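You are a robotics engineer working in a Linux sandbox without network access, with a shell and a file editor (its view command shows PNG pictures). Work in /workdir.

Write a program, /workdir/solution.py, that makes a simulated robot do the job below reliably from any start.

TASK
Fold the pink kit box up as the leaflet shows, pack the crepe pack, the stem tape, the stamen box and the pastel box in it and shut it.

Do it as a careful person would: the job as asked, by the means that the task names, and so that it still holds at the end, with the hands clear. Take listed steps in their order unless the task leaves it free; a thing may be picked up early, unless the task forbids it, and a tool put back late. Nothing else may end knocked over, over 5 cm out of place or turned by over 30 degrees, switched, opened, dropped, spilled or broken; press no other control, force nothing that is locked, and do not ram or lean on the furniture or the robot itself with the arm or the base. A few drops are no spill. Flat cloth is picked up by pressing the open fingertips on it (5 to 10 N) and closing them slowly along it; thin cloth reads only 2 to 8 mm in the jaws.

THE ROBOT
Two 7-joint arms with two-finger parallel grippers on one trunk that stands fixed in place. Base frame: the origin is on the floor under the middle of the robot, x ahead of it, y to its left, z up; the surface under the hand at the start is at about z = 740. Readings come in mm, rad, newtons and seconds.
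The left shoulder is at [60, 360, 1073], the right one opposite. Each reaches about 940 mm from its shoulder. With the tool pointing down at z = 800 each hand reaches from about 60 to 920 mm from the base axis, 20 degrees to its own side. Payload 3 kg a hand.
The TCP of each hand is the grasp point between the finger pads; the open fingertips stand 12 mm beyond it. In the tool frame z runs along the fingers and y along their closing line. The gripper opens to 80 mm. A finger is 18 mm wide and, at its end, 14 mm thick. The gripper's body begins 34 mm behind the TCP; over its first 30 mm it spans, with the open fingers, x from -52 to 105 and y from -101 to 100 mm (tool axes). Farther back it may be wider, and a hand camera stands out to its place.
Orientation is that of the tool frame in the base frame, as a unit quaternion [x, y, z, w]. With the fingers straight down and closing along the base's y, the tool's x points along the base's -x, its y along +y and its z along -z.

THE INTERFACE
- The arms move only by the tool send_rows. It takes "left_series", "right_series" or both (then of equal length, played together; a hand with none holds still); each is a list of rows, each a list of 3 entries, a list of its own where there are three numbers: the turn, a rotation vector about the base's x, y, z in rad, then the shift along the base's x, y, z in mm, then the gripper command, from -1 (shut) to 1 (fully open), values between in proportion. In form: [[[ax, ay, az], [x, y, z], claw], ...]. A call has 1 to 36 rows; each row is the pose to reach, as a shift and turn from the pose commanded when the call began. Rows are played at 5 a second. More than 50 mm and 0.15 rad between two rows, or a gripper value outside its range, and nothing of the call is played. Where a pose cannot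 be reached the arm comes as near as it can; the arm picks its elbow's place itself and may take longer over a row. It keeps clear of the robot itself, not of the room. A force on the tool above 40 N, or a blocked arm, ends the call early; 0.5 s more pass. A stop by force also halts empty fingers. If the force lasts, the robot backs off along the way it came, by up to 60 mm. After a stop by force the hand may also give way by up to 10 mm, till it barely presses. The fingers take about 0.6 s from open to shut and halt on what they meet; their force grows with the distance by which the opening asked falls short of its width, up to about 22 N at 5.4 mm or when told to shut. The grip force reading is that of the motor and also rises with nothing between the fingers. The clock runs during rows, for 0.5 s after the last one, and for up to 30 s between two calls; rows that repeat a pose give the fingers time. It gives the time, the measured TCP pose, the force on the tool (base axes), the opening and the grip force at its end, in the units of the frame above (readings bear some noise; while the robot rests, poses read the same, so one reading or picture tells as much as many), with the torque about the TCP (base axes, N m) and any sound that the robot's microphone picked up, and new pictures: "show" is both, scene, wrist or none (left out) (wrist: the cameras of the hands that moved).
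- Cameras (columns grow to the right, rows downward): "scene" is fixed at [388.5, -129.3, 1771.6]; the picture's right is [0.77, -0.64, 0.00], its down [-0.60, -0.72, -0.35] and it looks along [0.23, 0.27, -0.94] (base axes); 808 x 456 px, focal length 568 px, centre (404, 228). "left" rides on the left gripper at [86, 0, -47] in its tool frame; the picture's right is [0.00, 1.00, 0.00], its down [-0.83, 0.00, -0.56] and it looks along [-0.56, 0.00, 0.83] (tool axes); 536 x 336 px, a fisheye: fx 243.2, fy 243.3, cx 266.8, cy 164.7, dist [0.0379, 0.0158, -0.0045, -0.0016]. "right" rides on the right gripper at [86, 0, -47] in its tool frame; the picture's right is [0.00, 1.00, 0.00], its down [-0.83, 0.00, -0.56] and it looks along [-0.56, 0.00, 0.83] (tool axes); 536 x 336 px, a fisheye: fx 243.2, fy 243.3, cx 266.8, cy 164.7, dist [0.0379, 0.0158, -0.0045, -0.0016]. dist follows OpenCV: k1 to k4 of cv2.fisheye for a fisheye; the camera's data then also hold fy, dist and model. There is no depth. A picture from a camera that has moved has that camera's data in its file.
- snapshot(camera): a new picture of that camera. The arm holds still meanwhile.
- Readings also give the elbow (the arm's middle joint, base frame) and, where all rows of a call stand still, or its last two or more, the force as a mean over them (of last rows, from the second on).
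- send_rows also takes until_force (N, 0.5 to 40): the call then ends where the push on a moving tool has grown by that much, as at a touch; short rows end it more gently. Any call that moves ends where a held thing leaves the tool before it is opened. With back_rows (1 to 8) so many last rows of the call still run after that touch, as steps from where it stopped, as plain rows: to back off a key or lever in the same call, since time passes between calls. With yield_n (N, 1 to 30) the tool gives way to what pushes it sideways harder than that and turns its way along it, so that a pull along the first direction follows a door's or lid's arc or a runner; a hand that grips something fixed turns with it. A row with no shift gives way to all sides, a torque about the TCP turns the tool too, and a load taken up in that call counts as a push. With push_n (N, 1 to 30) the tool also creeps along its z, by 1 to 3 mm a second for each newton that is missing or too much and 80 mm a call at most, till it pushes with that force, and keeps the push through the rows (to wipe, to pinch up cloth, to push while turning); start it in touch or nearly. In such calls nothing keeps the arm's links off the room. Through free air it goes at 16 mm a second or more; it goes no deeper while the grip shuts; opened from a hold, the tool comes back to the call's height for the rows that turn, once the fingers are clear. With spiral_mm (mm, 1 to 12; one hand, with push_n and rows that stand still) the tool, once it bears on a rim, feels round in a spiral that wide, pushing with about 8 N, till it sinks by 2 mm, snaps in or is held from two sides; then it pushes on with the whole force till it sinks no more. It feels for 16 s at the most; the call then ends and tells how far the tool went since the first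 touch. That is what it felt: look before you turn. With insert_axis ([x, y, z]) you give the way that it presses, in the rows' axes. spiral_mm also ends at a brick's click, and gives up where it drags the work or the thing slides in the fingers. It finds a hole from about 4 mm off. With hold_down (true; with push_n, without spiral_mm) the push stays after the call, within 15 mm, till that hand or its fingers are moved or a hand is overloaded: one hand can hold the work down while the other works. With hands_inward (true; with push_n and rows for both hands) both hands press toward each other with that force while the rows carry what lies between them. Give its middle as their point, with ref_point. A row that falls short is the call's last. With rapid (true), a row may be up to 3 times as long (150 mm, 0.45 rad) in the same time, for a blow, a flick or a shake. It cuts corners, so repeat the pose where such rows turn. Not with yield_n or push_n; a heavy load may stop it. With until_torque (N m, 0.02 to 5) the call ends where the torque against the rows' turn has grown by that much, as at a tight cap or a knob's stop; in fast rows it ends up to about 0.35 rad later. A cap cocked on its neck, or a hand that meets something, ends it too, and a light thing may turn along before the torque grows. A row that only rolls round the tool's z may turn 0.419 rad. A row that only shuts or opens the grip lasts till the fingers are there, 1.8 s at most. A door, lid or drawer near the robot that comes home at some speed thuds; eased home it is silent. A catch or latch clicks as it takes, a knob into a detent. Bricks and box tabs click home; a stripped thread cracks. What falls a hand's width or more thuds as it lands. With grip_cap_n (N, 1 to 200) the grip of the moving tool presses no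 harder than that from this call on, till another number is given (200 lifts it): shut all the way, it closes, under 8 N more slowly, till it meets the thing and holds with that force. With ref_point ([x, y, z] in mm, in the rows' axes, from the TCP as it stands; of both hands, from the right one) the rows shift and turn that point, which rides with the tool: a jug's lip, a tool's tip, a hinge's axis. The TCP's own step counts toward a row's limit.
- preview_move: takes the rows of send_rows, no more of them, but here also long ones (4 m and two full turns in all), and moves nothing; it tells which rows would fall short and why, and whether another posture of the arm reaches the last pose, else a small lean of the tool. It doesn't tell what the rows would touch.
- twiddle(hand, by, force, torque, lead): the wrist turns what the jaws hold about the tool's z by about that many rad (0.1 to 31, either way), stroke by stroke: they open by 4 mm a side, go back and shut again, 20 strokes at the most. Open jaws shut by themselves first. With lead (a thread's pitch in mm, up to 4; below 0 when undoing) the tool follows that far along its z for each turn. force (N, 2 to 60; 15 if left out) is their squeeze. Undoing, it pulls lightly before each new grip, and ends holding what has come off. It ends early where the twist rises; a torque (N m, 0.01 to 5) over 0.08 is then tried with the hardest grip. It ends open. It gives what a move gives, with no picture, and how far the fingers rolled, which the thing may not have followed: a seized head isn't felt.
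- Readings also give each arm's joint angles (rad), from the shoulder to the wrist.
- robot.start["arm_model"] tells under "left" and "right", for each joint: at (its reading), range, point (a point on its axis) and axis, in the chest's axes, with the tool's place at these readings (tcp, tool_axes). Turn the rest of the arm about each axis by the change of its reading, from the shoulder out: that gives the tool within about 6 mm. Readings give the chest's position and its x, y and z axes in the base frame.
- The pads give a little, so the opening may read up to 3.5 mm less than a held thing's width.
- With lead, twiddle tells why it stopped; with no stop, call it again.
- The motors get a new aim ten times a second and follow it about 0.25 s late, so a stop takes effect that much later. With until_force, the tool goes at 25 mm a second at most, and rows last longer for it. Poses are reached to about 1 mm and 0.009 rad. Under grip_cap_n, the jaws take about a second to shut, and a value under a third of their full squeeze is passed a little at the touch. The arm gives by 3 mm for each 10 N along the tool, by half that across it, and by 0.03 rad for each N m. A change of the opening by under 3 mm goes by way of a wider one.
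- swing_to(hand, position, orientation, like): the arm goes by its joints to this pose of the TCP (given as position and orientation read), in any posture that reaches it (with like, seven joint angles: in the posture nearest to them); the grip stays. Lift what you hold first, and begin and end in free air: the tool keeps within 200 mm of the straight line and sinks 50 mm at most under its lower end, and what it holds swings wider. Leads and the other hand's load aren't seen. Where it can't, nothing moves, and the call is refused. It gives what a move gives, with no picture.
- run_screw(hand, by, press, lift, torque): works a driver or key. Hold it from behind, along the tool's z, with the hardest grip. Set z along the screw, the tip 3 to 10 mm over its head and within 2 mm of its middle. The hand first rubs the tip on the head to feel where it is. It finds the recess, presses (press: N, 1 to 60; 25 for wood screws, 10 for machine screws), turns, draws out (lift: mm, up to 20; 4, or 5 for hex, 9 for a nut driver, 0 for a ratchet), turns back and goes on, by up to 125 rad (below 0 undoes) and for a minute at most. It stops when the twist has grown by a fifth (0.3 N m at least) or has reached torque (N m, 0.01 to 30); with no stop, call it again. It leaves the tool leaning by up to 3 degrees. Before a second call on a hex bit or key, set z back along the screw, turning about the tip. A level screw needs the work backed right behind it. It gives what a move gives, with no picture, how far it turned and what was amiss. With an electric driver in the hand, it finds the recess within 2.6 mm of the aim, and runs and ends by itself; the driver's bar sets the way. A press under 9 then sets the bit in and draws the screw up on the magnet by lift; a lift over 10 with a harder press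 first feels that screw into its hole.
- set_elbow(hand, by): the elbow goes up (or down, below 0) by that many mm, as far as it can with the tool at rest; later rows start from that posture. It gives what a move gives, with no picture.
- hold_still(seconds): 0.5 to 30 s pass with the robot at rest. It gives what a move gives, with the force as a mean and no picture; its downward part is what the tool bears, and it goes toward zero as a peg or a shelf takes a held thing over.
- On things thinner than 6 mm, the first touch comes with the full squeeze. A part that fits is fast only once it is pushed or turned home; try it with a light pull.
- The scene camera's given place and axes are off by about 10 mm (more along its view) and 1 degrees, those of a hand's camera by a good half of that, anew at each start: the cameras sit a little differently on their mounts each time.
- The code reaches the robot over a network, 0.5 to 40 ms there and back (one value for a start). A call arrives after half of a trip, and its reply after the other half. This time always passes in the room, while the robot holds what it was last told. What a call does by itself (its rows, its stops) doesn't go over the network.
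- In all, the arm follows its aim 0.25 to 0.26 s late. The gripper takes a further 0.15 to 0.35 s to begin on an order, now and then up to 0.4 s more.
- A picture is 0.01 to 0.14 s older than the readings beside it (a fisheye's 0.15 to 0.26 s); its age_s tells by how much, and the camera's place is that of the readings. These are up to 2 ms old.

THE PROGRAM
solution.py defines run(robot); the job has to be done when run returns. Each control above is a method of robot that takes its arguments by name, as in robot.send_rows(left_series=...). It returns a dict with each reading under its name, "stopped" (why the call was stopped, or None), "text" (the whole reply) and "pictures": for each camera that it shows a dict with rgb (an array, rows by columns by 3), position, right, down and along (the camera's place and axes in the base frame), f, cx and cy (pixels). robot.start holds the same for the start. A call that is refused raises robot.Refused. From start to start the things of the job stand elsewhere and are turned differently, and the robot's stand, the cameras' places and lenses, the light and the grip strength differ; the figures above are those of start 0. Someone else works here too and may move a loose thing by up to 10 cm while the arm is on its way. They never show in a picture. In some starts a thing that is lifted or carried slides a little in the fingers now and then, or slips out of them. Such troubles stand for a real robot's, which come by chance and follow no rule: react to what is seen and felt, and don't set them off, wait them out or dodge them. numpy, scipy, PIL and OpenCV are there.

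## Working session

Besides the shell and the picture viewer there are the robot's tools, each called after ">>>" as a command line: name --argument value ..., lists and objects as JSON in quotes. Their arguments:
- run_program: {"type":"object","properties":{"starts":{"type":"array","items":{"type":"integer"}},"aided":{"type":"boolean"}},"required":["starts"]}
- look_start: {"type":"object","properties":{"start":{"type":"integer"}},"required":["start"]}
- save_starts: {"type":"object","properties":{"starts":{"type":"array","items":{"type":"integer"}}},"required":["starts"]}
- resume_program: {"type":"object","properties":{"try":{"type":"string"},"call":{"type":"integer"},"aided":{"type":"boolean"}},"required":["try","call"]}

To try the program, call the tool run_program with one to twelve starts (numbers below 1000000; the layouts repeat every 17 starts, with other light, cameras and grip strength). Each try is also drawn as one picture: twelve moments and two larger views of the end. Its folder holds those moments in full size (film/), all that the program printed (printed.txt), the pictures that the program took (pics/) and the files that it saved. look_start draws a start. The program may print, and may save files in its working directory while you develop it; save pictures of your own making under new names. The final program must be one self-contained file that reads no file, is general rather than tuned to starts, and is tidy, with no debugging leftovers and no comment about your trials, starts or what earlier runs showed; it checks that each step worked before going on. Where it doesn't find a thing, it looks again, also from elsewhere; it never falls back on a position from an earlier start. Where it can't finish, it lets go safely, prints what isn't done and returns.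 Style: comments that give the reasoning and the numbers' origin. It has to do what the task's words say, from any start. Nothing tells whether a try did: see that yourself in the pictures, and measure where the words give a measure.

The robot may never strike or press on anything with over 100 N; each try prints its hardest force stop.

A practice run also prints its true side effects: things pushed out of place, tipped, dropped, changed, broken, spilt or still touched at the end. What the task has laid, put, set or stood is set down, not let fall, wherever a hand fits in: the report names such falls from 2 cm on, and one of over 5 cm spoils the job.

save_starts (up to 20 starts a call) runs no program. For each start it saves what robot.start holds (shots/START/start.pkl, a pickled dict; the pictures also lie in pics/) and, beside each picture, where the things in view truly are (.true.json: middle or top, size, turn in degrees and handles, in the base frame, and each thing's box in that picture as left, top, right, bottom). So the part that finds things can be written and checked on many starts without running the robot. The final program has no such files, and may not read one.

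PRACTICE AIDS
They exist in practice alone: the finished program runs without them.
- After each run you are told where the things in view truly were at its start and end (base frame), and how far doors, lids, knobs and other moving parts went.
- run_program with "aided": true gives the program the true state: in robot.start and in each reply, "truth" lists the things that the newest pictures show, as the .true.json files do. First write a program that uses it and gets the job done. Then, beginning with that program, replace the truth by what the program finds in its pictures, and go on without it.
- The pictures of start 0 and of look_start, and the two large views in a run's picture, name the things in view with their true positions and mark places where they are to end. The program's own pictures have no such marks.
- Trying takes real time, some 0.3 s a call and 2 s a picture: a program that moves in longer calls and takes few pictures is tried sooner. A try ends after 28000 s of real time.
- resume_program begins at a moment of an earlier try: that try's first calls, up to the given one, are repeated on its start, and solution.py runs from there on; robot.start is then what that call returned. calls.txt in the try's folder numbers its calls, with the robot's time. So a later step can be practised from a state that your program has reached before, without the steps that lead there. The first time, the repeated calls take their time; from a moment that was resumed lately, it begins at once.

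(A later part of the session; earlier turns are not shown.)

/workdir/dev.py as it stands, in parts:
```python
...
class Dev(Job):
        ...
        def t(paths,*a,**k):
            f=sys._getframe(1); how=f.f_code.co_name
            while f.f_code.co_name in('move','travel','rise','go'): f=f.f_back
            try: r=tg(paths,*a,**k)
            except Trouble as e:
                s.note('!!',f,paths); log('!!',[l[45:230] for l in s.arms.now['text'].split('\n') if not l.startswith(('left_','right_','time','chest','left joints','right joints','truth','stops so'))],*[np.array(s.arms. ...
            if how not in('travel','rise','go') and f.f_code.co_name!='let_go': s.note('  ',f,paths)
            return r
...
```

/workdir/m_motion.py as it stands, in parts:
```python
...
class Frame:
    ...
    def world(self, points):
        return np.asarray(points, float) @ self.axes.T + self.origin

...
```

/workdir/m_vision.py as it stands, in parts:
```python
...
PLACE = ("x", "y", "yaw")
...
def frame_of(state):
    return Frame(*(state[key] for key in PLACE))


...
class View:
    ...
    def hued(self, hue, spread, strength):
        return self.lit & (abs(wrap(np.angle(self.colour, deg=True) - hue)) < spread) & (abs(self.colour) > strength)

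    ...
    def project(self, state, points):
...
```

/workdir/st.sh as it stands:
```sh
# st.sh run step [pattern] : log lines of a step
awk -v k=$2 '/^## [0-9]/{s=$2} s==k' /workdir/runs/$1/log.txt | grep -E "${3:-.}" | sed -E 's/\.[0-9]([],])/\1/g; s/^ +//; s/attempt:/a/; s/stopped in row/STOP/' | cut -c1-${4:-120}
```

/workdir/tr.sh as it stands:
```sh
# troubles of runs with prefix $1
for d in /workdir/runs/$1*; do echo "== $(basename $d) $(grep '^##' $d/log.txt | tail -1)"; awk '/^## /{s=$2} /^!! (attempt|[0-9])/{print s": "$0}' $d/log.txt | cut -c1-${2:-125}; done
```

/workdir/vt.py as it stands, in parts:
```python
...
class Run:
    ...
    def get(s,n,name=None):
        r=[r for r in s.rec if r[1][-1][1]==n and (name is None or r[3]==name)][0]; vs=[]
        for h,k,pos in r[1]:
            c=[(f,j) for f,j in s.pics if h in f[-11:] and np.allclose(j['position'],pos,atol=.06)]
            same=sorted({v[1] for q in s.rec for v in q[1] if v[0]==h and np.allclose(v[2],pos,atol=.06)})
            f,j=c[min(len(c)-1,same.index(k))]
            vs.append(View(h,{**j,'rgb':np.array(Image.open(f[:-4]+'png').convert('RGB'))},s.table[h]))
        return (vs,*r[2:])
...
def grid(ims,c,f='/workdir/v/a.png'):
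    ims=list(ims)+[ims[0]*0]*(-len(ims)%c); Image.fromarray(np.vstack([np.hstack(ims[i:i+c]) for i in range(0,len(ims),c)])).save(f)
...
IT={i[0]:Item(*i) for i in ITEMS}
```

>>> run_program --starts '[0,3,4,5,7,8]' --aided true

```text
start 0: the program ran to its end; ended at 1037 s after 509 calls; force stops 1, the hardest at 40 N; side effects: none; picture: runs/043_start0/film.png
truly, at the start (base frame, mm): pink kit box middle [522.0, 206.0, 741.0], turned 34.0 degrees; crepe pack middle [540.0, -92.0, 748.0], turned -94.0 degrees; pink kit box inside top [521.0, 208.0, 743.0], turned 34.0 degrees; stem tape middle [672.0, -89.0, 748.0], turned 32.0 degrees; stamen box middle [692.0, -177.0, 748.0], turned 21.0 degrees; pastel box middle [855.0, -106.0, 748.0], turned -90.0 degrees; pink kit box back wall middle [461.0, 295.0, 741.0], turned to -0.0 degrees (shut 90.0, open 0.0); pink kit box right side middle [619.0, 272.0, 741.0], turned to 0.0 degrees (shut 90.0, open 0.0); pink kit box front wall middle [582.0, 118.0, 741.0], turned to -0.0 degrees (shut 90.0, open 0.0); pink kit box right back ear middle [559.0, 360.0, 741.0], turned to 0.0 degrees (shut 90.0, open 0.0); pink kit box left side middle [424.0, 141.0, 741.0], turned to 0.0 degrees (shut 90.0, open 0.0); pink kit box wall top middle [598.0, 94.0, 741.0], turned to -0.0 degrees (shut 90.0, open 0.0); pink kit box right front ear middle [679.0, 183.0, 741.0], turned to -0.0 degrees (shut 90.0, open 0.0); pink kit box left back ear middle [365.0, 229.0, 741.0], turned to 0.0 degrees (shut 90.0, open 0.0); pink kit box inner wall middle [614.0, 70.0, 741.0], turned to -0.0 degrees (shut 90.0, open 0.0); pink kit box left front ear middle [485.0, 52.0, 741.0], turned to -0.0 degrees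 (shut 90.0, open 0.0)
truly, at the end (base frame, mm): pink kit box middle [471.0, 167.0, 741.0], turned 10.0 degrees; crepe pack middle [477.0, 211.0, 751.0], turned -169.0 degrees; pink kit box inside top [471.0, 169.0, 743.0], turned 10.0 degrees; stem tape middle [672.0, -89.0, 748.0], turned 32.0 degrees; stamen box middle [692.0, -177.0, 748.0], turned 21.0 degrees; pastel box middle [535.0, -211.0, 748.0], turned 91.0 degrees; pink kit box lid flap middle [419.0, 452.0, 762.0], turned to 80.1 degrees (shut 90.0, open 0.0); pink kit box right lid wing middle [529.0, 394.0, 758.0], turned to 56.6 degrees (shut 90.0, open 0.0); pink kit box lid middle [433.0, 373.0, 742.0], turned to -0.0 degrees (shut 90.0, open 0.0); pink kit box left lid wing middle [348.0, 361.0, 761.0], turned to 91.3 degrees (shut 90.0, open 0.0); pink kit box wall top middle [485.0, 90.0, 793.0], turned to 83.7 degrees (shut 90.0, open 0.0); pink kit box front wall middle [486.0, 86.0, 767.0], turned to 89.5 degrees (shut 90.0, open 0.0); pink kit box inner wall middle [484.0, 93.0, 768.0], turned to 95.5 degrees (shut 90.0, open 0.0); pink kit box back wall middle [452.0, 273.0, 742.0], turned to 0.0 degrees (shut 90.0, open 0.0); pink kit box right back ear middle [519.0, 257.0, 767.0], turned to 87.3 degrees (shut 90.0, open 0.0); pink kit box left back ear middle [394.0, 234.0, 768.0], turned to 86.8 degrees (shut 90.0, open 0.0)
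truly, parts that move: pink kit box back wall turns from 90 (shut) to 0 (open) degrees: -0 at the start, -0.2 to 2.1 on the way, 0 at the end; pink kit box right side turns from 90 (shut) to 0 (open) degrees: 0 at the start, 0 to 146.4 on the way, 89.6 at the end; pink kit box front wall turns from 90 (shut) to 0 (open) degrees: -0 at the start, -0 to 90.5 on the way, 89.5 at the end; pink kit box right back ear turns from 90 (shut) to 0 (open) degrees: 0 at the start, -27.9 to 147.7 on the way, 87.3 at the end; pink kit box left side turns from 90 (shut) to 0 (open) degrees: 0 at the start, 0 to 143.2 on the way, 88.9 at the end; pink kit box wall top turns from 90 (shut) to 0 (open) degrees: -0 at the start, -0 to 153.2 on the way, 83.7 at the end; pink kit box right front ear turns from 90 (shut) to 0 (open) degrees: -0 at the start, -27.9 to 147.5 on the way, 89.6 at the end; pink kit box left back ear turns from 90 (shut) to 0 (open) degrees: 0 at the start, -19.7 to 146.9 on the way, 86.8 at the end
FAILED 14 a pose is out of the arm's reach

start 3: the program ran to its end; ended at 1109 s after 558 calls; force stops 0; side effects: none; picture: runs/043_start3/film.png
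truly, at the start (base frame, mm): pink kit box middle [687.0, 181.0, 741.0], turned 6.0 degrees; crepe pack middle [700.0, -131.0, 748.0], turned -78.0 degrees; pink kit box inside top [687.0, 183.0, 743.0], turned 6.0 degrees; stem tape middle [498.0, -167.0, 748.0], turned 178.0 degrees; stamen box middle [808.0, -77.0, 748.0], turned -85.0 degrees; pastel box middle [575.0, -84.0, 748.0], turned -96.0 degrees; pink kit box left back ear middle [560.0, 275.0, 741.0], turned to 0.0 degrees (shut 90.0, open 0.0); pink kit box left side middle [571.0, 169.0, 741.0], turned to 0.0 degrees (shut 90.0, open 0.0); pink kit box left lid wing middle [558.0, 381.0, 741.0], turned to 0.0 degrees (shut 90.0, open 0.0); pink kit box back wall middle [676.0, 288.0, 741.0], turned to -0.0 degrees (shut 90.0, open 0.0); pink kit box left front ear middle [583.0, 62.0, 741.0], turned to -0.0 degrees (shut 90.0, open 0.0); pink kit box lid middle [665.0, 389.0, 741.0], turned to 0.0 degrees (shut 90.0, open 0.0); pink kit box front wall middle [699.0, 75.0, 741.0], turned to -0.0 degrees (shut 90.0, open 0.0); pink kit box wall top middle [702.0, 46.0, 741.0], turned to -0.0 degrees (shut 90.0, open 0.0); pink kit box lid flap middle [654.0, 486.0, 741.0], turned to 0.0 degrees (shut 90.0, open 0.0); pink kit box inner wall middle [705.0, 18.0, 741.0], turned to -0.0 degrees (shut 90.0, open 0.0)
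truly, at the end (base frame, mm): pink kit box middle [470.0, 168.0, 741.0], turned 10.0 degrees; crepe pack middle [480.0, 212.0, 751.0], turned -170.0 degrees; pink kit box inside top [470.0, 170.0, 743.0], turned 10.0 degrees; stem tape middle [498.0, -167.0, 748.0], turned 178.0 degrees; stamen box middle [618.0, -50.0, 748.0], turned -84.0 degrees; pastel box middle [472.0, 144.0, 751.0], turned -80.0 degrees; pink kit box lid flap middle [418.0, 452.0, 762.0], turned to 80.7 degrees (shut 90.0, open 0.0); pink kit box right lid wing middle [528.0, 395.0, 758.0], turned to 58.2 degrees (shut 90.0, open 0.0); pink kit box lid middle [433.0, 374.0, 742.0], turned to -0.0 degrees (shut 90.0, open 0.0); pink kit box left lid wing middle [347.0, 362.0, 761.0], turned to 91.2 degrees (shut 90.0, open 0.0); pink kit box wall top middle [485.0, 91.0, 793.0], turned to 82.3 degrees (shut 90.0, open 0.0); pink kit box front wall middle [485.0, 88.0, 767.0], turned to 89.5 degrees (shut 90.0, open 0.0); pink kit box inner wall middle [484.0, 95.0, 768.0], turned to 96.9 degrees (shut 90.0, open 0.0); pink kit box back wall middle [451.0, 274.0, 742.0], turned to 0.0 degrees (shut 90.0, open 0.0); pink kit box right back ear middle [518.0, 258.0, 767.0], turned to 86.7 degrees (shut 90.0, open 0.0); pink kit box left back ear middle [394.0, 235.0, 768.0], turned to 86.8 degrees (shut 90.0, open 0.0)
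truly, parts that move: pink kit box left back ear turns from 90 (shut) to 0 (open) degrees: 0 at the start, -18.9 to 147 on the way, 86.8 at the end; pink kit box left side turns from 90 (shut) to 0 (open) degrees: 0 at the start, 0 to 142.9 on the way, 88.8 at the end; pink kit box left lid wing turns from 90 (shut) to 0 (open) degrees: 0 at the start, 0 to 152.6 on the way, 91.2 at the end; pink kit box back wall turns from 90 (shut) to 0 (open) degrees: -0 at the start, -2.5 to 1.9 on the way, 0 at the end; pink kit box left front ear turns from 90 (shut) to 0 (open) degrees: -0 at the start, -18.9 to 147.9 on the way, 89.6 at the end; pink kit box lid turns from 90 (shut) to 0 (open) degrees: 0 at the start, 0 to 2 on the way, -0 at the end; pink kit box front wall turns from 90 (shut) to 0 (open) degrees: -0 at the start, -0 to 90.5 on the way, 89.5 at the end; pink kit box wall top turns from 90 (shut) to 0 (open) degrees: -0 at the start, -0 to 151 on the way, 82.3 at the end
ERROR

start 4: the program ran to its end; ended at 1145 s after 542 calls; force stops 0; side effects: none; picture: runs/043_start4/film.png
truly, at the start (base frame, mm): pink kit box middle [597.0, 272.0, 742.0], turned 55.0 degrees; crepe pack middle [772.0, -125.0, 748.0], turned 99.0 degrees; pink kit box inside top [595.0, 273.0, 743.0], turned 55.0 degrees; stem tape middle [620.0, -99.0, 748.0], turned 132.0 degrees; stamen box middle [503.0, -174.0, 748.0], turned -55.0 degrees; pastel box middle [557.0, 10.0, 748.0], turned 133.0 degrees; pink kit box back wall middle [509.0, 334.0, 742.0], turned to -0.0 degrees (shut 90.0, open 0.0); pink kit box right side middle [665.0, 368.0, 742.0], turned to -0.0 degrees (shut 90.0, open 0.0); pink kit box left side middle [529.0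, 176.0, 742.0], turned to -0.0 degrees (shut 90.0, open 0.0); pink kit box front wall middle [684.0, 210.0, 742.0], turned to -0.0 degrees (shut 90.0, open 0.0); pink kit box right back ear middle [577.0, 429.0, 742.0], turned to 0.0 degrees (shut 90.0, open 0.0); pink kit box left back ear middle [442.0, 238.0, 742.0], turned to 0.0 degrees (shut 90.0, open 0.0); pink kit box wall top middle [708.0, 193.0, 742.0], turned to 0.0 degrees (shut 90.0, open 0.0); pink kit box right front ear middle [752.0, 305.0, 742.0], turned to 0.0 degrees (shut 90.0, open 0.0); pink kit box left front ear middle [617.0, 114.0, 742.0], turned to 0.0 degrees (shut 90.0, open 0.0); pink kit box lid middle [426.0, 393.0, 741.0], turned to 0.0 degrees (shut 90.0, open 0.0)
truly, at the end (base frame, mm): pink kit box inside top [476.0, 169.0, 743.0], turned 11.0 degrees; pink kit box wall top middle [492.0, 90.0, 792.0], turned to 95.0 degrees (shut 90.0, open 0.0); pink kit box front wall middle [493.0, 87.0, 767.0], turned to 89.5 degrees (shut 90.0, open 0.0); pink kit box inner wall middle [491.0, 94.0, 767.0], turned to 84.2 degrees (shut 90.0, open 0.0); pink kit box lid flap middle [490.0, 97.0, 765.0], turned to 88.1 degrees (shut 90.0, open 0.0); pink kit box back wall middle [460.0, 247.0, 767.0], turned to 90.4 degrees (shut 90.0, open 0.0); pink kit box left side middle [386.0, 149.0, 767.0], turned to 89.8 degrees (shut 90.0, open 0.0); pink kit box left lid wing middle [391.0, 152.0, 769.0], turned to 91.9 degrees (shut 90.0, open 0.0); pink kit box lid middle [475.0, 172.0, 789.0], turned to 92.1 degrees (shut 90.0, open 0.0); pink kit box right lid wing middle [562.0, 187.0, 769.0], turned to 88.0 degrees (shut 90.0, open 0.0)
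truly, parts that move: pink kit box back wall turns from 90 (shut) to 0 (open) degrees: -0 at the start, -0.5 to 90.5 on the way, 90.4 at the end; pink kit box right side turns from 90 (shut) to 0 (open) degrees: -0 at the start, -0 to 144.1 on the way, 89.8 at the end; pink kit box left side turns from 90 (shut) to 0 (open) degrees: -0 at the start, -0 to 144.1 on the way, 89.8 at the end; pink kit box front wall turns from 90 (shut) to 0 (open) degrees: -0 at the start, -0 to 90.5 on the way, 89.5 at the end; pink kit box right back ear turns from 90 (shut) to 0 (open) degrees: 0 at the start, -22.1 to 146.4 on the way, 89.9 at the end; pink kit box left back ear turns from 90 (shut) to 0 (open) degrees: 0 at the start, -22.2 to 147 on the way, 89.9 at the end; pink kit box wall top turns from 90 (shut) to 0 (open) degrees: 0 at the start, 0 to 149.9 on the way, 95 at the end; pink kit box right front ear turns from 90 (shut) to 0 (open) degrees: 0 at the start, -22.2 to 147.6 on the way, 89.6 at the end

start 5: the program ran to its end; ended at 1174 s after 567 calls; force stops 0; side effects: none; picture: runs/043_start5/film.png
truly, at the start (base frame, mm): pink kit box middle [624.0, 191.0, 741.0], turned 9.0 degrees; crepe pack middle [627.0, -161.0, 748.0], turned -179.0 degrees; pink kit box inside top [624.0, 193.0, 743.0], turned 9.0 degrees; stem tape middle [781.0, -48.0, 748.0], turned 124.0 degrees; stamen box middle [673.0, -61.0, 748.0], turned 94.0 degrees; pastel box middle [518.0, -107.0, 748.0], turned -112.0 degrees; pink kit box left side middle [509.0, 172.0, 741.0], turned to 0.0 degrees (shut 90.0, open 0.0); pink kit box left back ear middle [491.0, 277.0, 741.0], turned to 0.0 degrees (shut 90.0, open 0.0); pink kit box left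 front ear middle [527.0, 66.0, 741.0], turned to -0.0 degrees (shut 90.0, open 0.0); pink kit box back wall middle [607.0, 297.0, 741.0], turned to -0.0 degrees (shut 90.0, open 0.0); pink kit box front wall middle [642.0, 85.0, 741.0], turned to -0.0 degrees (shut 90.0, open 0.0); pink kit box wall top middle [647.0, 57.0, 741.0], turned to -0.0 degrees (shut 90.0, open 0.0); pink kit box left lid wing middle [484.0, 383.0, 741.0], turned to 0.0 degrees (shut 90.0, open 0.0); pink kit box inner wall middle [652.0, 29.0, 741.0], turned to -0.0 degrees (shut 90.0, open 0.0); pink kit box lid middle [590.0, 398.0, 741.0], turned to 0.0 degrees (shut 90.0, open 0.0); pink kit box right side middle [740.0, 211.0, 741.0], turned to 0.0 degrees (shut 90.0, open 0.0)
truly, at the end (base frame, mm): pink kit box middle [478.0, 168.0, 741.0], turned 12.0 degrees; pink kit box inside top [478.0, 170.0, 743.0], turned 12.0 degrees; pink kit box wall top middle [494.0, 91.0, 792.0], turned to 92.9 degrees (shut 90.0, open 0.0); pink kit box front wall middle [495.0, 88.0, 767.0], turned to 89.5 degrees (shut 90.0, open 0.0); pink kit box inner wall middle [494.0, 95.0, 767.0], turned to 86.3 degrees (shut 90.0, open 0.0); pink kit box back wall middle [461.0, 248.0, 767.0], turned to 90.3 degrees (shut 90.0, open 0.0); pink kit box left side middle [389.0, 149.0, 767.0], turned to 89.5 degrees (shut 90.0, open 0.0); pink kit box lid middle [477.0, 173.0, 789.0], turned to 92.0 degrees (shut 90.0, open 0.0)
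truly, parts that move: pink kit box left side turns from 90 (shut) to 0 (open) degrees: 0 at the start, -0.1 to 143.3 on the way, 89.5 at the end; pink kit box left back ear turns from 90 (shut) to 0 (open) degrees: 0 at the start, -19.9 to 146.8 on the way, 89.8 at the end; pink kit box left front ear turns from 90 (shut) to 0 (open) degrees: -0 at the start, -19.9 to 147.5 on the way, 89.6 at the end; pink kit box back wall turns from 90 (shut) to 0 (open) degrees: -0 at the start, -0.3 to 90.5 on the way, 90.3 at the end; pink kit box front wall turns from 90 (shut) to 0 (open) degrees: -0 at the start, -0 to 90.5 on the way, 89.5 at the end; pink kit box wall top turns from 90 (shut) to 0 (open) degrees: -0 at the start, -0 to 151.6 on the way, 92.9 at the end; pink kit box left lid wing turns from 90 (shut) to 0 (open) degrees: 0 at the start, 0 to 154.6 on the way, 92.3 at the end; pink kit box inner wall turns from 90 (shut) to 0 (open) degrees: -0 at the start, -0 to 108.8 on the way, 86.3 at the end

start 7: the program ran to its end; ended at 1257 s after 597 calls; force stops 0; side effects: none; picture: runs/043_start7/film.png
truly, at the start (base frame, mm): pink kit box middle [538.0, 250.0, 741.0], turned -26.0 degrees; crepe pack middle [643.0, -19.0, 748.0], turned 135.0 degrees; pink kit box inside top [538.0, 252.0, 743.0], turned -26.0 degrees; stem tape middle [723.0, 88.0, 748.0], turned -109.0 degrees; stamen box middle [667.0, -120.0, 748.0], turned 9.0 degrees; pastel box middle [518.0, -100.0, 748.0], turned 89.0 degrees; pink kit box left side middle [433.0, 302.0, 741.0], turned to 0.0 degrees (shut 90.0, open 0.0); pink kit box left back ear middle [480.0, 398.0, 741.0], turned to 0.0 degrees (shut 90.0, open 0.0); pink kit box right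 front ear middle [595.0, 102.0, 741.0], turned to -0.0 degrees (shut 90.0, open 0.0); pink kit box left front ear middle [385.0, 206.0, 741.0], turned to -0.0 degrees (shut 90.0, open 0.0); pink kit box inner wall middle [465.0, 103.0, 741.0], turned to -0.0 degrees (shut 90.0, open 0.0); pink kit box back wall middle [585.0, 346.0, 741.0], turned to -0.0 degrees (shut 90.0, open 0.0); pink kit box front wall middle [490.0, 154.0, 741.0], turned to -0.0 degrees (shut 90.0, open 0.0); pink kit box wall top middle [478.0, 128.0, 741.0], turned to -0.0 degrees (shut 90.0, open 0.0); pink kit box left lid wing middle [536.0, 488.0, 741.0], turned to 0.0 degrees (shut 90.0, open 0.0); pink kit box right side middle [643.0, 198.0, 741.0], turned to 0.0 degrees (shut 90.0, open 0.0)
truly, at the end (base frame, mm): pink kit box wall top middle [490.0, 88.0, 792.0], turned to 95.0 degrees (shut 90.0, open 0.0); pink kit box front wall middle [491.0, 85.0, 767.0], turned to 89.5 degrees (shut 90.0, open 0.0); pink kit box inner wall middle [489.0, 92.0, 767.0], turned to 84.2 degrees (shut 90.0, open 0.0); pink kit box back wall middle [459.0, 245.0, 767.0], turned to 90.4 degrees (shut 90.0, open 0.0); pink kit box left side middle [385.0, 147.0, 767.0], turned to 89.8 degrees (shut 90.0, open 0.0); pink kit box lid middle [474.0, 170.0, 790.0], turned to 91.8 degrees (shut 90.0, open 0.0)
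truly, parts that move: pink kit box left side turns from 90 (shut) to 0 (open) degrees: 0 at the start, 0 to 144.7 on the way, 89.8 at the end; pink kit box left back ear turns from 90 (shut) to 0 (open) degrees: 0 at the start, -23.7 to 147.6 on the way, 89.9 at the end; pink kit box right front ear turns from 90 (shut) to 0 (open) degrees: -0 at the start, -26.6 to 148.1 on the way, 89.6 at the end; pink kit box left front ear turns from 90 (shut) to 0 (open) degrees: -0 at the start, -23.7 to 147.4 on the way, 89.6 at the end; pink kit box inner wall turns from 90 (shut) to 0 (open) degrees: -0 at the start, -0 to 110.1 on the way, 84.2 at the end; pink kit box back wall turns from 90 (shut) to 0 (open) degrees: -0 at the start, -5.1 to 90.5 on the way, 90.4 at the end; pink kit box front wall turns from 90 (shut) to 0 (open) degrees: -0 at the start, -0 to 90.5 on the way, 89.5 at the end; pink kit box wall top turns from 90 (shut) to 0 (open) degrees: -0 at the start, -0 to 149.8 on the way, 95 at the end

start 8: the program ran to its end; ended at 1208 s after 580 calls; force stops 0; side effects: none; picture: runs/043_start8/film.png
truly, at the start (base frame, mm): pink kit box middle [544.0, 175.0, 741.0], turned -27.0 degrees; crepe pack middle [517.0, -103.0, 748.0], turned -61.0 degrees; pink kit box inside top [545.0, 177.0, 743.0], turned -27.0 degrees; stem tape middle [838.0, -74.0, 748.0], turned -56.0 degrees; stamen box middle [632.0, -122.0, 748.0], turned -158.0 degrees; pastel box middle [729.0, -62.0, 748.0], turned 132.0 degrees; pink kit box lid middle [638.0, 362.0, 741.0], turned to 0.0 degrees (shut 90.0, open 0.0); pink kit box back wall middle [592.0, 271.0, 741.0], turned to -0.0 degrees (shut 90.0, open 0.0); pink kit box left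 lid wing middle [544.0, 413.0, 741.0], turned to 0.0 degrees (shut 90.0, open 0.0); pink kit box left back ear middle [488.0, 323.0, 741.0], turned to 0.0 degrees (shut 90.0, open 0.0); pink kit box right lid wing middle [735.0, 317.0, 741.0], turned to 0.0 degrees (shut 90.0, open 0.0); pink kit box lid flap middle [682.0, 449.0, 741.0], turned to 0.0 degrees (shut 90.0, open 0.0); pink kit box right back ear middle [696.0, 218.0, 741.0], turned to 0.0 degrees (shut 90.0, open 0.0); pink kit box left side middle [439.0, 228.0, 741.0], turned to 0.0 degrees (shut 90.0, open 0.0); pink kit box right side middle [649.0, 122.0, 741.0], turned to 0.0 degrees (shut 90.0, open 0.0); pink kit box right front ear middle [600.0, 27.0, 741.0], turned to -0.0 degrees (shut 90.0, open 0.0)
truly, at the end (base frame, mm): pink kit box middle [475.0, 164.0, 741.0], turned 12.0 degrees; pink kit box inside top [475.0, 165.0, 743.0], turned 12.0 degrees; pink kit box wall top middle [491.0, 87.0, 792.0], turned to 93.8 degrees (shut 90.0, open 0.0); pink kit box front wall middle [492.0, 84.0, 767.0], turned to 89.5 degrees (shut 90.0, open 0.0); pink kit box inner wall middle [490.0, 91.0, 767.0], turned to 85.4 degrees (shut 90.0, open 0.0); pink kit box lid flap middle [490.0, 94.0, 765.0], turned to 88.3 degrees (shut 90.0, open 0.0); pink kit box back wall middle [459.0, 243.0, 767.0], turned to 90.5 degrees (shut 90.0, open 0.0); pink kit box left side middle [385.0, 145.0, 767.0], turned to 89.6 degrees (shut 90.0, open 0.0); pink kit box lid middle [474.0, 168.0, 789.0], turned to 91.9 degrees (shut 90.0, open 0.0)
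truly, parts that move: pink kit box lid turns from 90 (shut) to 0 (open) degrees: 0 at the start, -0.6 to 91.9 on the way, 91.9 at the end; pink kit box back wall turns from 90 (shut) to 0 (open) degrees: -0 at the start, -2.5 to 90.5 on the way, 90.5 at the end; pink kit box left lid wing turns from 90 (shut) to 0 (open) degrees: 0 at the start, 0 to 152.4 on the way, 90.9 at the end; pink kit box left back ear turns from 90 (shut) to 0 (open) degrees: 0 at the start, -18.6 to 146.4 on the way, 90 at the end; pink kit box right lid wing turns from 90 (shut) to 0 (open) degrees: 0 at the start, 0 to 102 on the way, 87.9 at the end; pink kit box lid flap turns from 90 (shut) to 0 (open) degrees: 0 at the start, 0 to 136.7 on the way, 88.3 at the end; pink kit box right back ear turns from 90 (shut) to 0 (open) degrees: 0 at the start, -26.1 to 147.1 on the way, 90 at the end; pink kit box left side turns from 90 (shut) to 0 (open) degrees: 0 at the start, 0 to 142.8 on the way, 89.6 at the end
```

```bash
cd /workdir; sh tr.sh 043 150; tail -22 runs/043_start3/log.txt | cut -c1-160; echo; tail -14 runs/043_start0/log.txt | cut -c1-330
```

```text
== 043_start0 ## FAILED 14 a pose is out of the arm's reach
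1: !! 72 stroke:780 L [118.0,97.5,5.7] F [0.6,0.9,0.7] g39.8 R [-55.8,-64.2,5.5] F [0.5,0.6,1.3] g40.1 543 295 742 84 0 | stopped in row 24 (left hand
1: !! attempt: 72 an arm has met something
9: !! 302 stopped in row 6 (left hand): the held thing left the tool; the comman
14: !! attempt: 481 the pastel box is not where it was seen
14: !! 499 set_down:998 R [-25.7,-71.8,78.5] F [0.1,0.1,-0.4] g31.6 471 167 741 10 0 | 
14: !! attempt: 501 a pose is out of the arm's reach
14: !! 505 view_over:665 R [-0.5,-116.1,183.5] F [0.2,0.3,0.2] g79.6 L [31.1,394.4,230.0] F [0.1,0.1,-0.3] g80.0 471 167 741 10 0 | 
== 043_start3 ## ERROR solution.py", line 1137, in t
9: !! 327 stopped in row 6 (left hand): the held thing left the tool; the comman
9: !! 329 stopped in row 3 (left hand): the held thing left the tool; the comman
13: !! attempt: 461 the crepe pack is not where it was seen
15: !! attempt: 535 the stamen box is not where it was seen
15: !! 553 stopped in row 21 (right hand): the held thing left the tool; the comm
== 043_start4 ## DONE 538 t=1139
9: !! 296 stopped in row 6 (left hand): the held thing left the tool; the comman
== 043_start5 ## DONE 563 t=1168
9: !! 316 stopped in row 4 (left hand): the held thing left the tool; the comman
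== 043_start7 ## DONE 593 t=1251
== 043_start8 ## DONE 576 t=1202
9: !! 315 stopped in row 5 (left hand): the held thing left the tool; the comman
I 547 pastel box 3 [471.5,142.5,-78.8] d [-0.5,-1.5,1.2] 751.0
I 547 stamen box 3 [713.6,-252.1,0.0] d [0.6,-2.1,1.0] 748.0
I 547 stem tape 3 [498.2,-169.1,-9.0] d [0.2,-2.1,0.0] 748.0
I 550 stamen box 1 [712.5,-251.8,0.0] d [-0.5,-1.8,1.0] 748.0
   551 pick:986 R [161.0,-456.4,7.7] F [0.2,1.0,0.4] g59.8 470 168 741 10 0 | 
   552 pick:988 R [161.1,-456.3,7.8] F [-0.0,0.2,0.1] g34.5 470 168 741 10 0 | 
!! 553 stopped in row 21 (right hand): the held thing left the tool; the comm
## ERROR solution.py", line 1137, in t
    try: r=tg(paths,*a,**k)
           ~~^^^^^^^^^^^^^^
  File "solution.py", line 156, in together
    self.now = self.robot.send_rows(**self.series(part), **options)
               ~~~~~~~~~~~~~~~~~~~~^^^^^^^^^^^^^^^^^^^^^^^^^^^^^^^^
  File "solution.py", line 1126, in f
    o=getattr(s.r,k)(**a); s.n+=1; s.eat(o)
           ~~~~~~~~~~~~^^
Refused: row 1 steps farther than a row can; nothing moved


I 493 crepe pack 3 [476.5,210.8,12.0] d [-0.5,-0.2,1.0] 751.0
I 493 pastel box 3 [382.2,-167.0,1.5] d [-0.8,-1.0,3.5] 748.0
I 493 stamen box 3 [691.4,-177.6,21.8] d [-0.6,-0.6,0.8] 748.0
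I 493 stem tape 3 [671.0,-90.5,24.0] d [-1.0,-1.5,0.0] 748.0
I 496 pastel box 1 [382.6,-167.2,-3.0] d [-0.4,-1.2,-1.0] 748.0
   497 pick:986 R [-146.4,-312.1,8.4] F [-0.3,0.5,0.6] g56.1 471 167 741 10 0 | 
   498 pick:988 R [-146.5,-312.2,8.4] F [-0.1,-0.0,0.0] g31.6 471 167 741 10 0 | 
!! 499 set_down:998 R [-25.7,-71.8,78.5] F [0.1,0.1,-0.4] g31.6 471 167 741 10 0 | 
!! [' the arm can: row 16 (row 16: joint 1, 2 at its end (1 is at the shoulder); short by 10.0 mm and 0.035 rad)'] [2.9,-1.7,-1.5,1.9,-1.7,1.7,-0.4]
   501 set_down:1001 R [-5.1,-383.2,8.5] F [-0.2,0.3,-0.5] g31.6 471 167 741 10 0 | stopped in row 19 (right hand): the force on the t
!! attempt: 501 a pose is out of the arm's reach
!! 505 view_over:665 R [-0.5,-116.1,183.5] F [0.2,0.3,0.2] g79.6 L [31.1,394.4,230.0] F [0.1,0.1,-0.3] g80.0 471 167 741 10 0 | 
!! [' the arm can: row 10 (row 10: joint 1 at its end (1 is at the shoulder); short by 23.0 mm and 0.017 rad)'] [2.9,-1.3,-1.6,1.8,-1.3,1.7,-0.1] [-0.6,-0.3,0.1,2.6,0.0,0.8,-1.6]
## FAILED 14 a pose is out of the arm's reach
```

```bash
cd /workdir && grep -B3 -A4 'is not where' runs/043_start[03]/log.txt -h | cut -c1-100; for r in runs/043*; do sh st.sh $(basename $r) 9 'stand_up|roll_in|!!|V look' 110 | sed -n '1p;$p'; sh st.sh $(basename $r) 9 roll_in | wc -l; done
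```

```text
I 479 pastel box 1 [454.1,-127.2,0.0] d [-0.9,-1.2,0.0] 748.0
   480 pick:986 R [-69.3,-286.2,8.7] F [-0.1,0.4,0.0] g56.4 471 167 741 10 0 | 
   481 pick:988 R [-69.4,-286.6,8.6] F [-0.1,-0.1,-0.1] g0.3 471 167 741 10 0 | 
!! attempt: 481 the pastel box is not where it was seen
V has_moved 493 [470.4,165.4,10.4] d [-0.6,-1.6,0.4] mis0.005 rfe=83/90 lfe=83/90 wt=94/84
I 493 crepe pack 3 [476.5,210.8,12.0] d [-0.5,-0.2,1.0] 751.0
I 493 pastel box 3 [382.2,-167.0,1.5] d [-0.8,-1.0,3.5] 748.0
I 493 stamen box 3 [691.4,-177.6,21.8] d [-0.6,-0.6,0.8] 748.0
--
V look 458 [470.7,167.1,10.6] d [0.7,-0.9,0.6] mis0.002 lfe=85/90 wt=92/82
## 13 pack the crepe pack 458 t=928
I 461 crepe pack 1 [713.6,-203.8,100.5] d [13.6,-72.8,-1.5] 748.0
!! attempt: 461 the crepe pack is not where it was seen
V has_moved 473 [470.0,166.8,10.6] d [0.0,-1.2,0.6] mis0.004 lfe=85/90 wt=93/82
I 473 crepe pack 3 [700.0,-132.0,-78.0] d [0.0,-1.0,0.0] 748.0
I 473 pastel box 3 [574.4,-85.8,84.8] d [-0.6,-1.8,0.8] 748.0
I 473 stamen box 3 [809.5,-77.9,-87.0] d [1.5,-0.9,-2.0] 748.0
--
I 533 stamen box 1 [670.8,-195.0,0.0] d [-0.2,-1.0,1.0] 748.0
   534 pick:986 R [129.3,-392.4,8.1] F [0.8,0.4,0.1] g60.2 470 168 741 10 0 | 
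   535 pick:988 R [129.3,-392.4,7.8] F [-0.0,-0.1,-0.1] g0.1 470 168 741 10 0 | 
!! attempt: 535 the stamen box is not where it was seen
V has_moved 547 [470.2,166.2,10.7] d [0.2,-1.8,0.7] mis0.004 lfe=85/90 wt=96/82
I 547 crepe pack 3 [478.8,211.5,12.0] d [-1.2,-0.5,2.0] 751.0
I 547 pastel box 3 [471.5,142.5,-78.8] d [-0.5,-1.5,1.2] 751.0
I 547 stamen box 3 [713.6,-252.1,0.0] d [0.6,-2.1,1.0] 748.0
296 stand_up:918 L [-0,-53,66] F [0,-3,0] g80.3 520 242 743 95 1 | bw=1 fw=86 lfe=98 ls=86 rfe=91 wt=82 
V look 329 [521,242,95] d [0,0,0] mis0.001
21
321 stand_up:918 L [0,-53,66] F [-0,-3,0] g79.9 517 240 742 96 1 | fw=88 iw=1 lfe=100 ls=86 rfe=94 wt=80 
V look 349 [520,239,96] d [0,-0,-0] mis0.001 wt=86/82
15
290 stand_up:918 L [-0,-53,66] F [0,-3,0] g79.8 518 245 742 96 0 | fw=89 iw=3 lfe=100 rfe=99 wt=79 
V look 313 [517,244,96] d [0,0,0] mis0.001
11
309 stand_up:918 L [0,-54,66] F [0,-3,0] g79.9 521 243 744 96 2 | bw=2 fw=85 iw=1 lfe=97 ls=86 rfe=90 wt=82 
V look 338 [523,243,96] d [0,-0,0] mis0.001 wt=86/81
17
346 stand_up:918 L [0,-52,67] F [0,-4,0] g80.1 519 245 743 96 1 | fw=90 lfe=101 ls=87 rfe=96 wt=80 
V look 368 [519,245,96] d [0,0,0] mis0.001 wt=86/80 iw=95/99
11
309 stand_up:918 L [0,-53,66] F [0,-3,0] g80.0 518 240 742 96 0 | fw=86 iw=1 lfe=98 ls=86 rfe=92 wt=81 
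V look 332 [520,239,96] d [1,-0,0] mis0.001 lbe=83/87 wt=86/82
11
```

```bash
cd /workdir && cat vt.py; sh st.sh 043_start0 9 'roll_in' 110
```

```text
import pickle,time,sys,glob,json
from PIL import Image
exec(''.join(open('/workdir/'+f).read() for f in('m_motion.py','m_vision.py','m_sight.py','m_job.py')))
class Run:
    def __init__(s,name):
        s.d='/workdir/runs/'+name; s.marks,s.rec,s.table=pickle.load(open(s.d+'/rec.pkl','rb'))
        s.pics=[(f,json.load(open(f))) for f in sorted(glob.glob(s.d+'/pics/*t.json'))]
    def get(s,n,name=None):
        r=[r for r in s.rec if r[1][-1][1]==n and (name is None or r[3]==name)][0]; vs=[]
        for h,k,pos in r[1]:
            c=[(f,j) for f,j in s.pics if h in f[-11:] and np.allclose(j['position'],pos,atol=.06)]
            same=sorted({v[1] for q in s.rec for v in q[1] if v[0]==h and np.allclose(v[2],pos,atol=.06)})
            f,j=c[min(len(c)-1,same.index(k))]
            vs.append(View(h,{**j,'rgb':np.array(Image.open(f[:-4]+'png').convert('RGB'))},s.table[h]))
        return (vs,*r[2:])
def overlay(v,s,sc=1):
    im=cv2.resize(v.picture['rgb'],None,fx=sc,fy=sc,interpolation=cv2.INTER_CUBIC); pl=folded(s)
    for o in np.split(v.pixels(s,pl,v.faces(s,pl)),ENDS): cv2.polylines(im,[np.round(((o+.5)*sc-.5)*8).astype(np.int32)],True,(255,255,0),1,cv2.LINE_AA,3)
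    for p in v.edges(s,3)[1]: cv2.circle(im,tuple(np.round(((p+.5)*sc-.5)).astype(int).tolist()),1,(0,0,255),-1)
    return im
def item_overlay(v,s,it,place,sc=3,r=60):
    st={**s,**dict(zip(PLACE,place))}; px=v.project(st,frame_of(st).world(it.corners)); c=px.mean(0).astype(int)
    im=v.picture['rgb'].copy(); m=v.hued(*it.colour); im[m&(np.indices(m.shape).sum(0)%2==0)]=(255,0,255)
    im=cv2.resize(im,None,fx=sc,fy=sc,interpolation=cv2.INTER_NEAREST)
    cv2.polylines(im,[np.round(((cv2.convexHull(px.astype(np.float32))+.5)*sc-.5)*8).astype(np.int32)],True,(255,255,0),1,cv2.LINE_AA,3)
    return cv2.getRectSubPix(im,(2*r*sc,2*r*sc),(float(c[0]*sc),float(c[1]*sc)))
def grid(ims,c,f='/workdir/v/a.png'):
    ims=list(ims)+[ims[0]*0]*(-len(ims)%c); Image.fromarray(np.vstack([np.hstack(ims[i:i+c]) for i in range(0,len(ims),c)])).save(f)
def show(s,keys): return ' '.join('%.2f'%s[k] for k in keys)
IT={i[0]:Item(*i) for i in ITEMS}
298 roll_in:924 L [-0,-60,59] F [-0,-3,0] g60.6 520 242 744 95 2 | bw=2 lfe=95 ls=87 
299 roll_in:924 L [-0,-64,55] F [-0,-4,0] g49.9 520 242 745 95 2 | lfe=94 rfe=90 
300 roll_in:924 L [-0,-67,52] F [-0,-2,0] g42.8 520 242 745 95 2 | lfe=91 rfe=89 wt=81 
301 roll_in:925 L [-0,-61,27] F [0,0,4] g42.5 520 242 741 95 0 | fw=89 iw=32 lfe=92 ls=92 rfe=91 wt=98 bw=0 
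303 roll_in:927 L [-0,-64,19] F [-0,1,2] g35.6 520 243 741 95 0 | iw=44 lfe=91 rbe=87 rfe=90 
304 roll_in:927 L [0,-67,14] F [0,-0,3] g30.8 520 243 741 95 0 | fw=90 iw=55 lfe=90 
305 roll_in:928 L [0,-70,13] F [1,1,2] g24.0 521 243 741 95 0 | fw=89 iw=63 ls=91 wt=97 
306 roll_in:932 L [0,-71,16] F [1,-1,5] g25.6 521 243 742 95 1 | iw=64 ls=90 wt=96 
307 roll_in:932 L [0,-71,16] F [1,-0,5] g21.7 521 243 741 95 0 | iw=65 wt=95 
308 roll_in:932 L [0,-72,17] F [3,-1,9] g24.1 521 243 741 95 0 | iw=66 wt=94 
309 roll_in:932 L [0,-71,17] F [1,2,7] g20.3 521 243 741 95 0 | iw=68 wt=93 
310 roll_in:932 L [0,-72,19] F [3,5,16] g22.8 521 243 741 95 0 | 
311 roll_in:932 L [0,-72,17] F [0,0,7] g20.3 521 243 741 95 0 | iw=70 wt=92 
312 roll_in:932 L [0,-72,18] F [2,0,12] g22.6 521 243 741 95 0 | iw=71 ls=89 wt=91 
313 roll_in:932 L [-0,-72,17] F [3,-1,5] g19.2 521 243 741 95 0 | iw=75 wt=88 
314 roll_in:932 L [-0,-73,17] F [0,2,10] g21.3 521 243 741 95 0 | fw=90 iw=80 wt=84 
315 roll_in:932 L [-0,-75,18] F [-1,-5,8] g12.4 521 243 741 95 0 | fw=89 iw=102 ls=88 wt=72 
316 roll_in:932 L [-0,-77,17] F [0,-0,7] g11.9 521 243 741 95 0 | fw=90 iw=109 lfe=91 rfe=91 wt=69 
317 roll_in:932 L [-0,-76,16] F [-0,2,6] g10.1 521 243 741 95 0 | iw=107 lfe=90 rfe=90 wt=73 
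318 roll_in:932 L [-0,-78,16] F [-1,-4,3] g10.1 521 243 742 95 0 | iw=98 ls=89 wt=83 heard: click, click 
319 roll_in:933 L [-0,-77,15] F [-0,-1,2] g9.4 521 243 741 95 0 | 
```

```bash
cd /workdir && python - <<'E'
from vt import *
r=Run('043_start3'); ims=[]
for n in (461,476):
    vs,st,name,f,T=r.get(n,'crepe pack'); v=vs[0]; t=T[name]
    im=v.picture['rgb'].copy(); m=v.hued(*IT[name].colour); im[m&(np.indices(m.shape).sum(0)%2==0)]=(255,0,255)
    for pl,c in ((f,(255,255,0)),((*t['centre'][:2],t['yaw']),(0,255,0))):
        s={**st,**dict(zip(PLACE,pl))}; px=v.project(s,frame_of(s).world(IT[name].corners)); cv2.polylines(im,[cv2.convexHull(px.astype(np.int32))],True,c,1)
    ims.append(im)
grid(ims,2)
E
```

```text
(no output)
```

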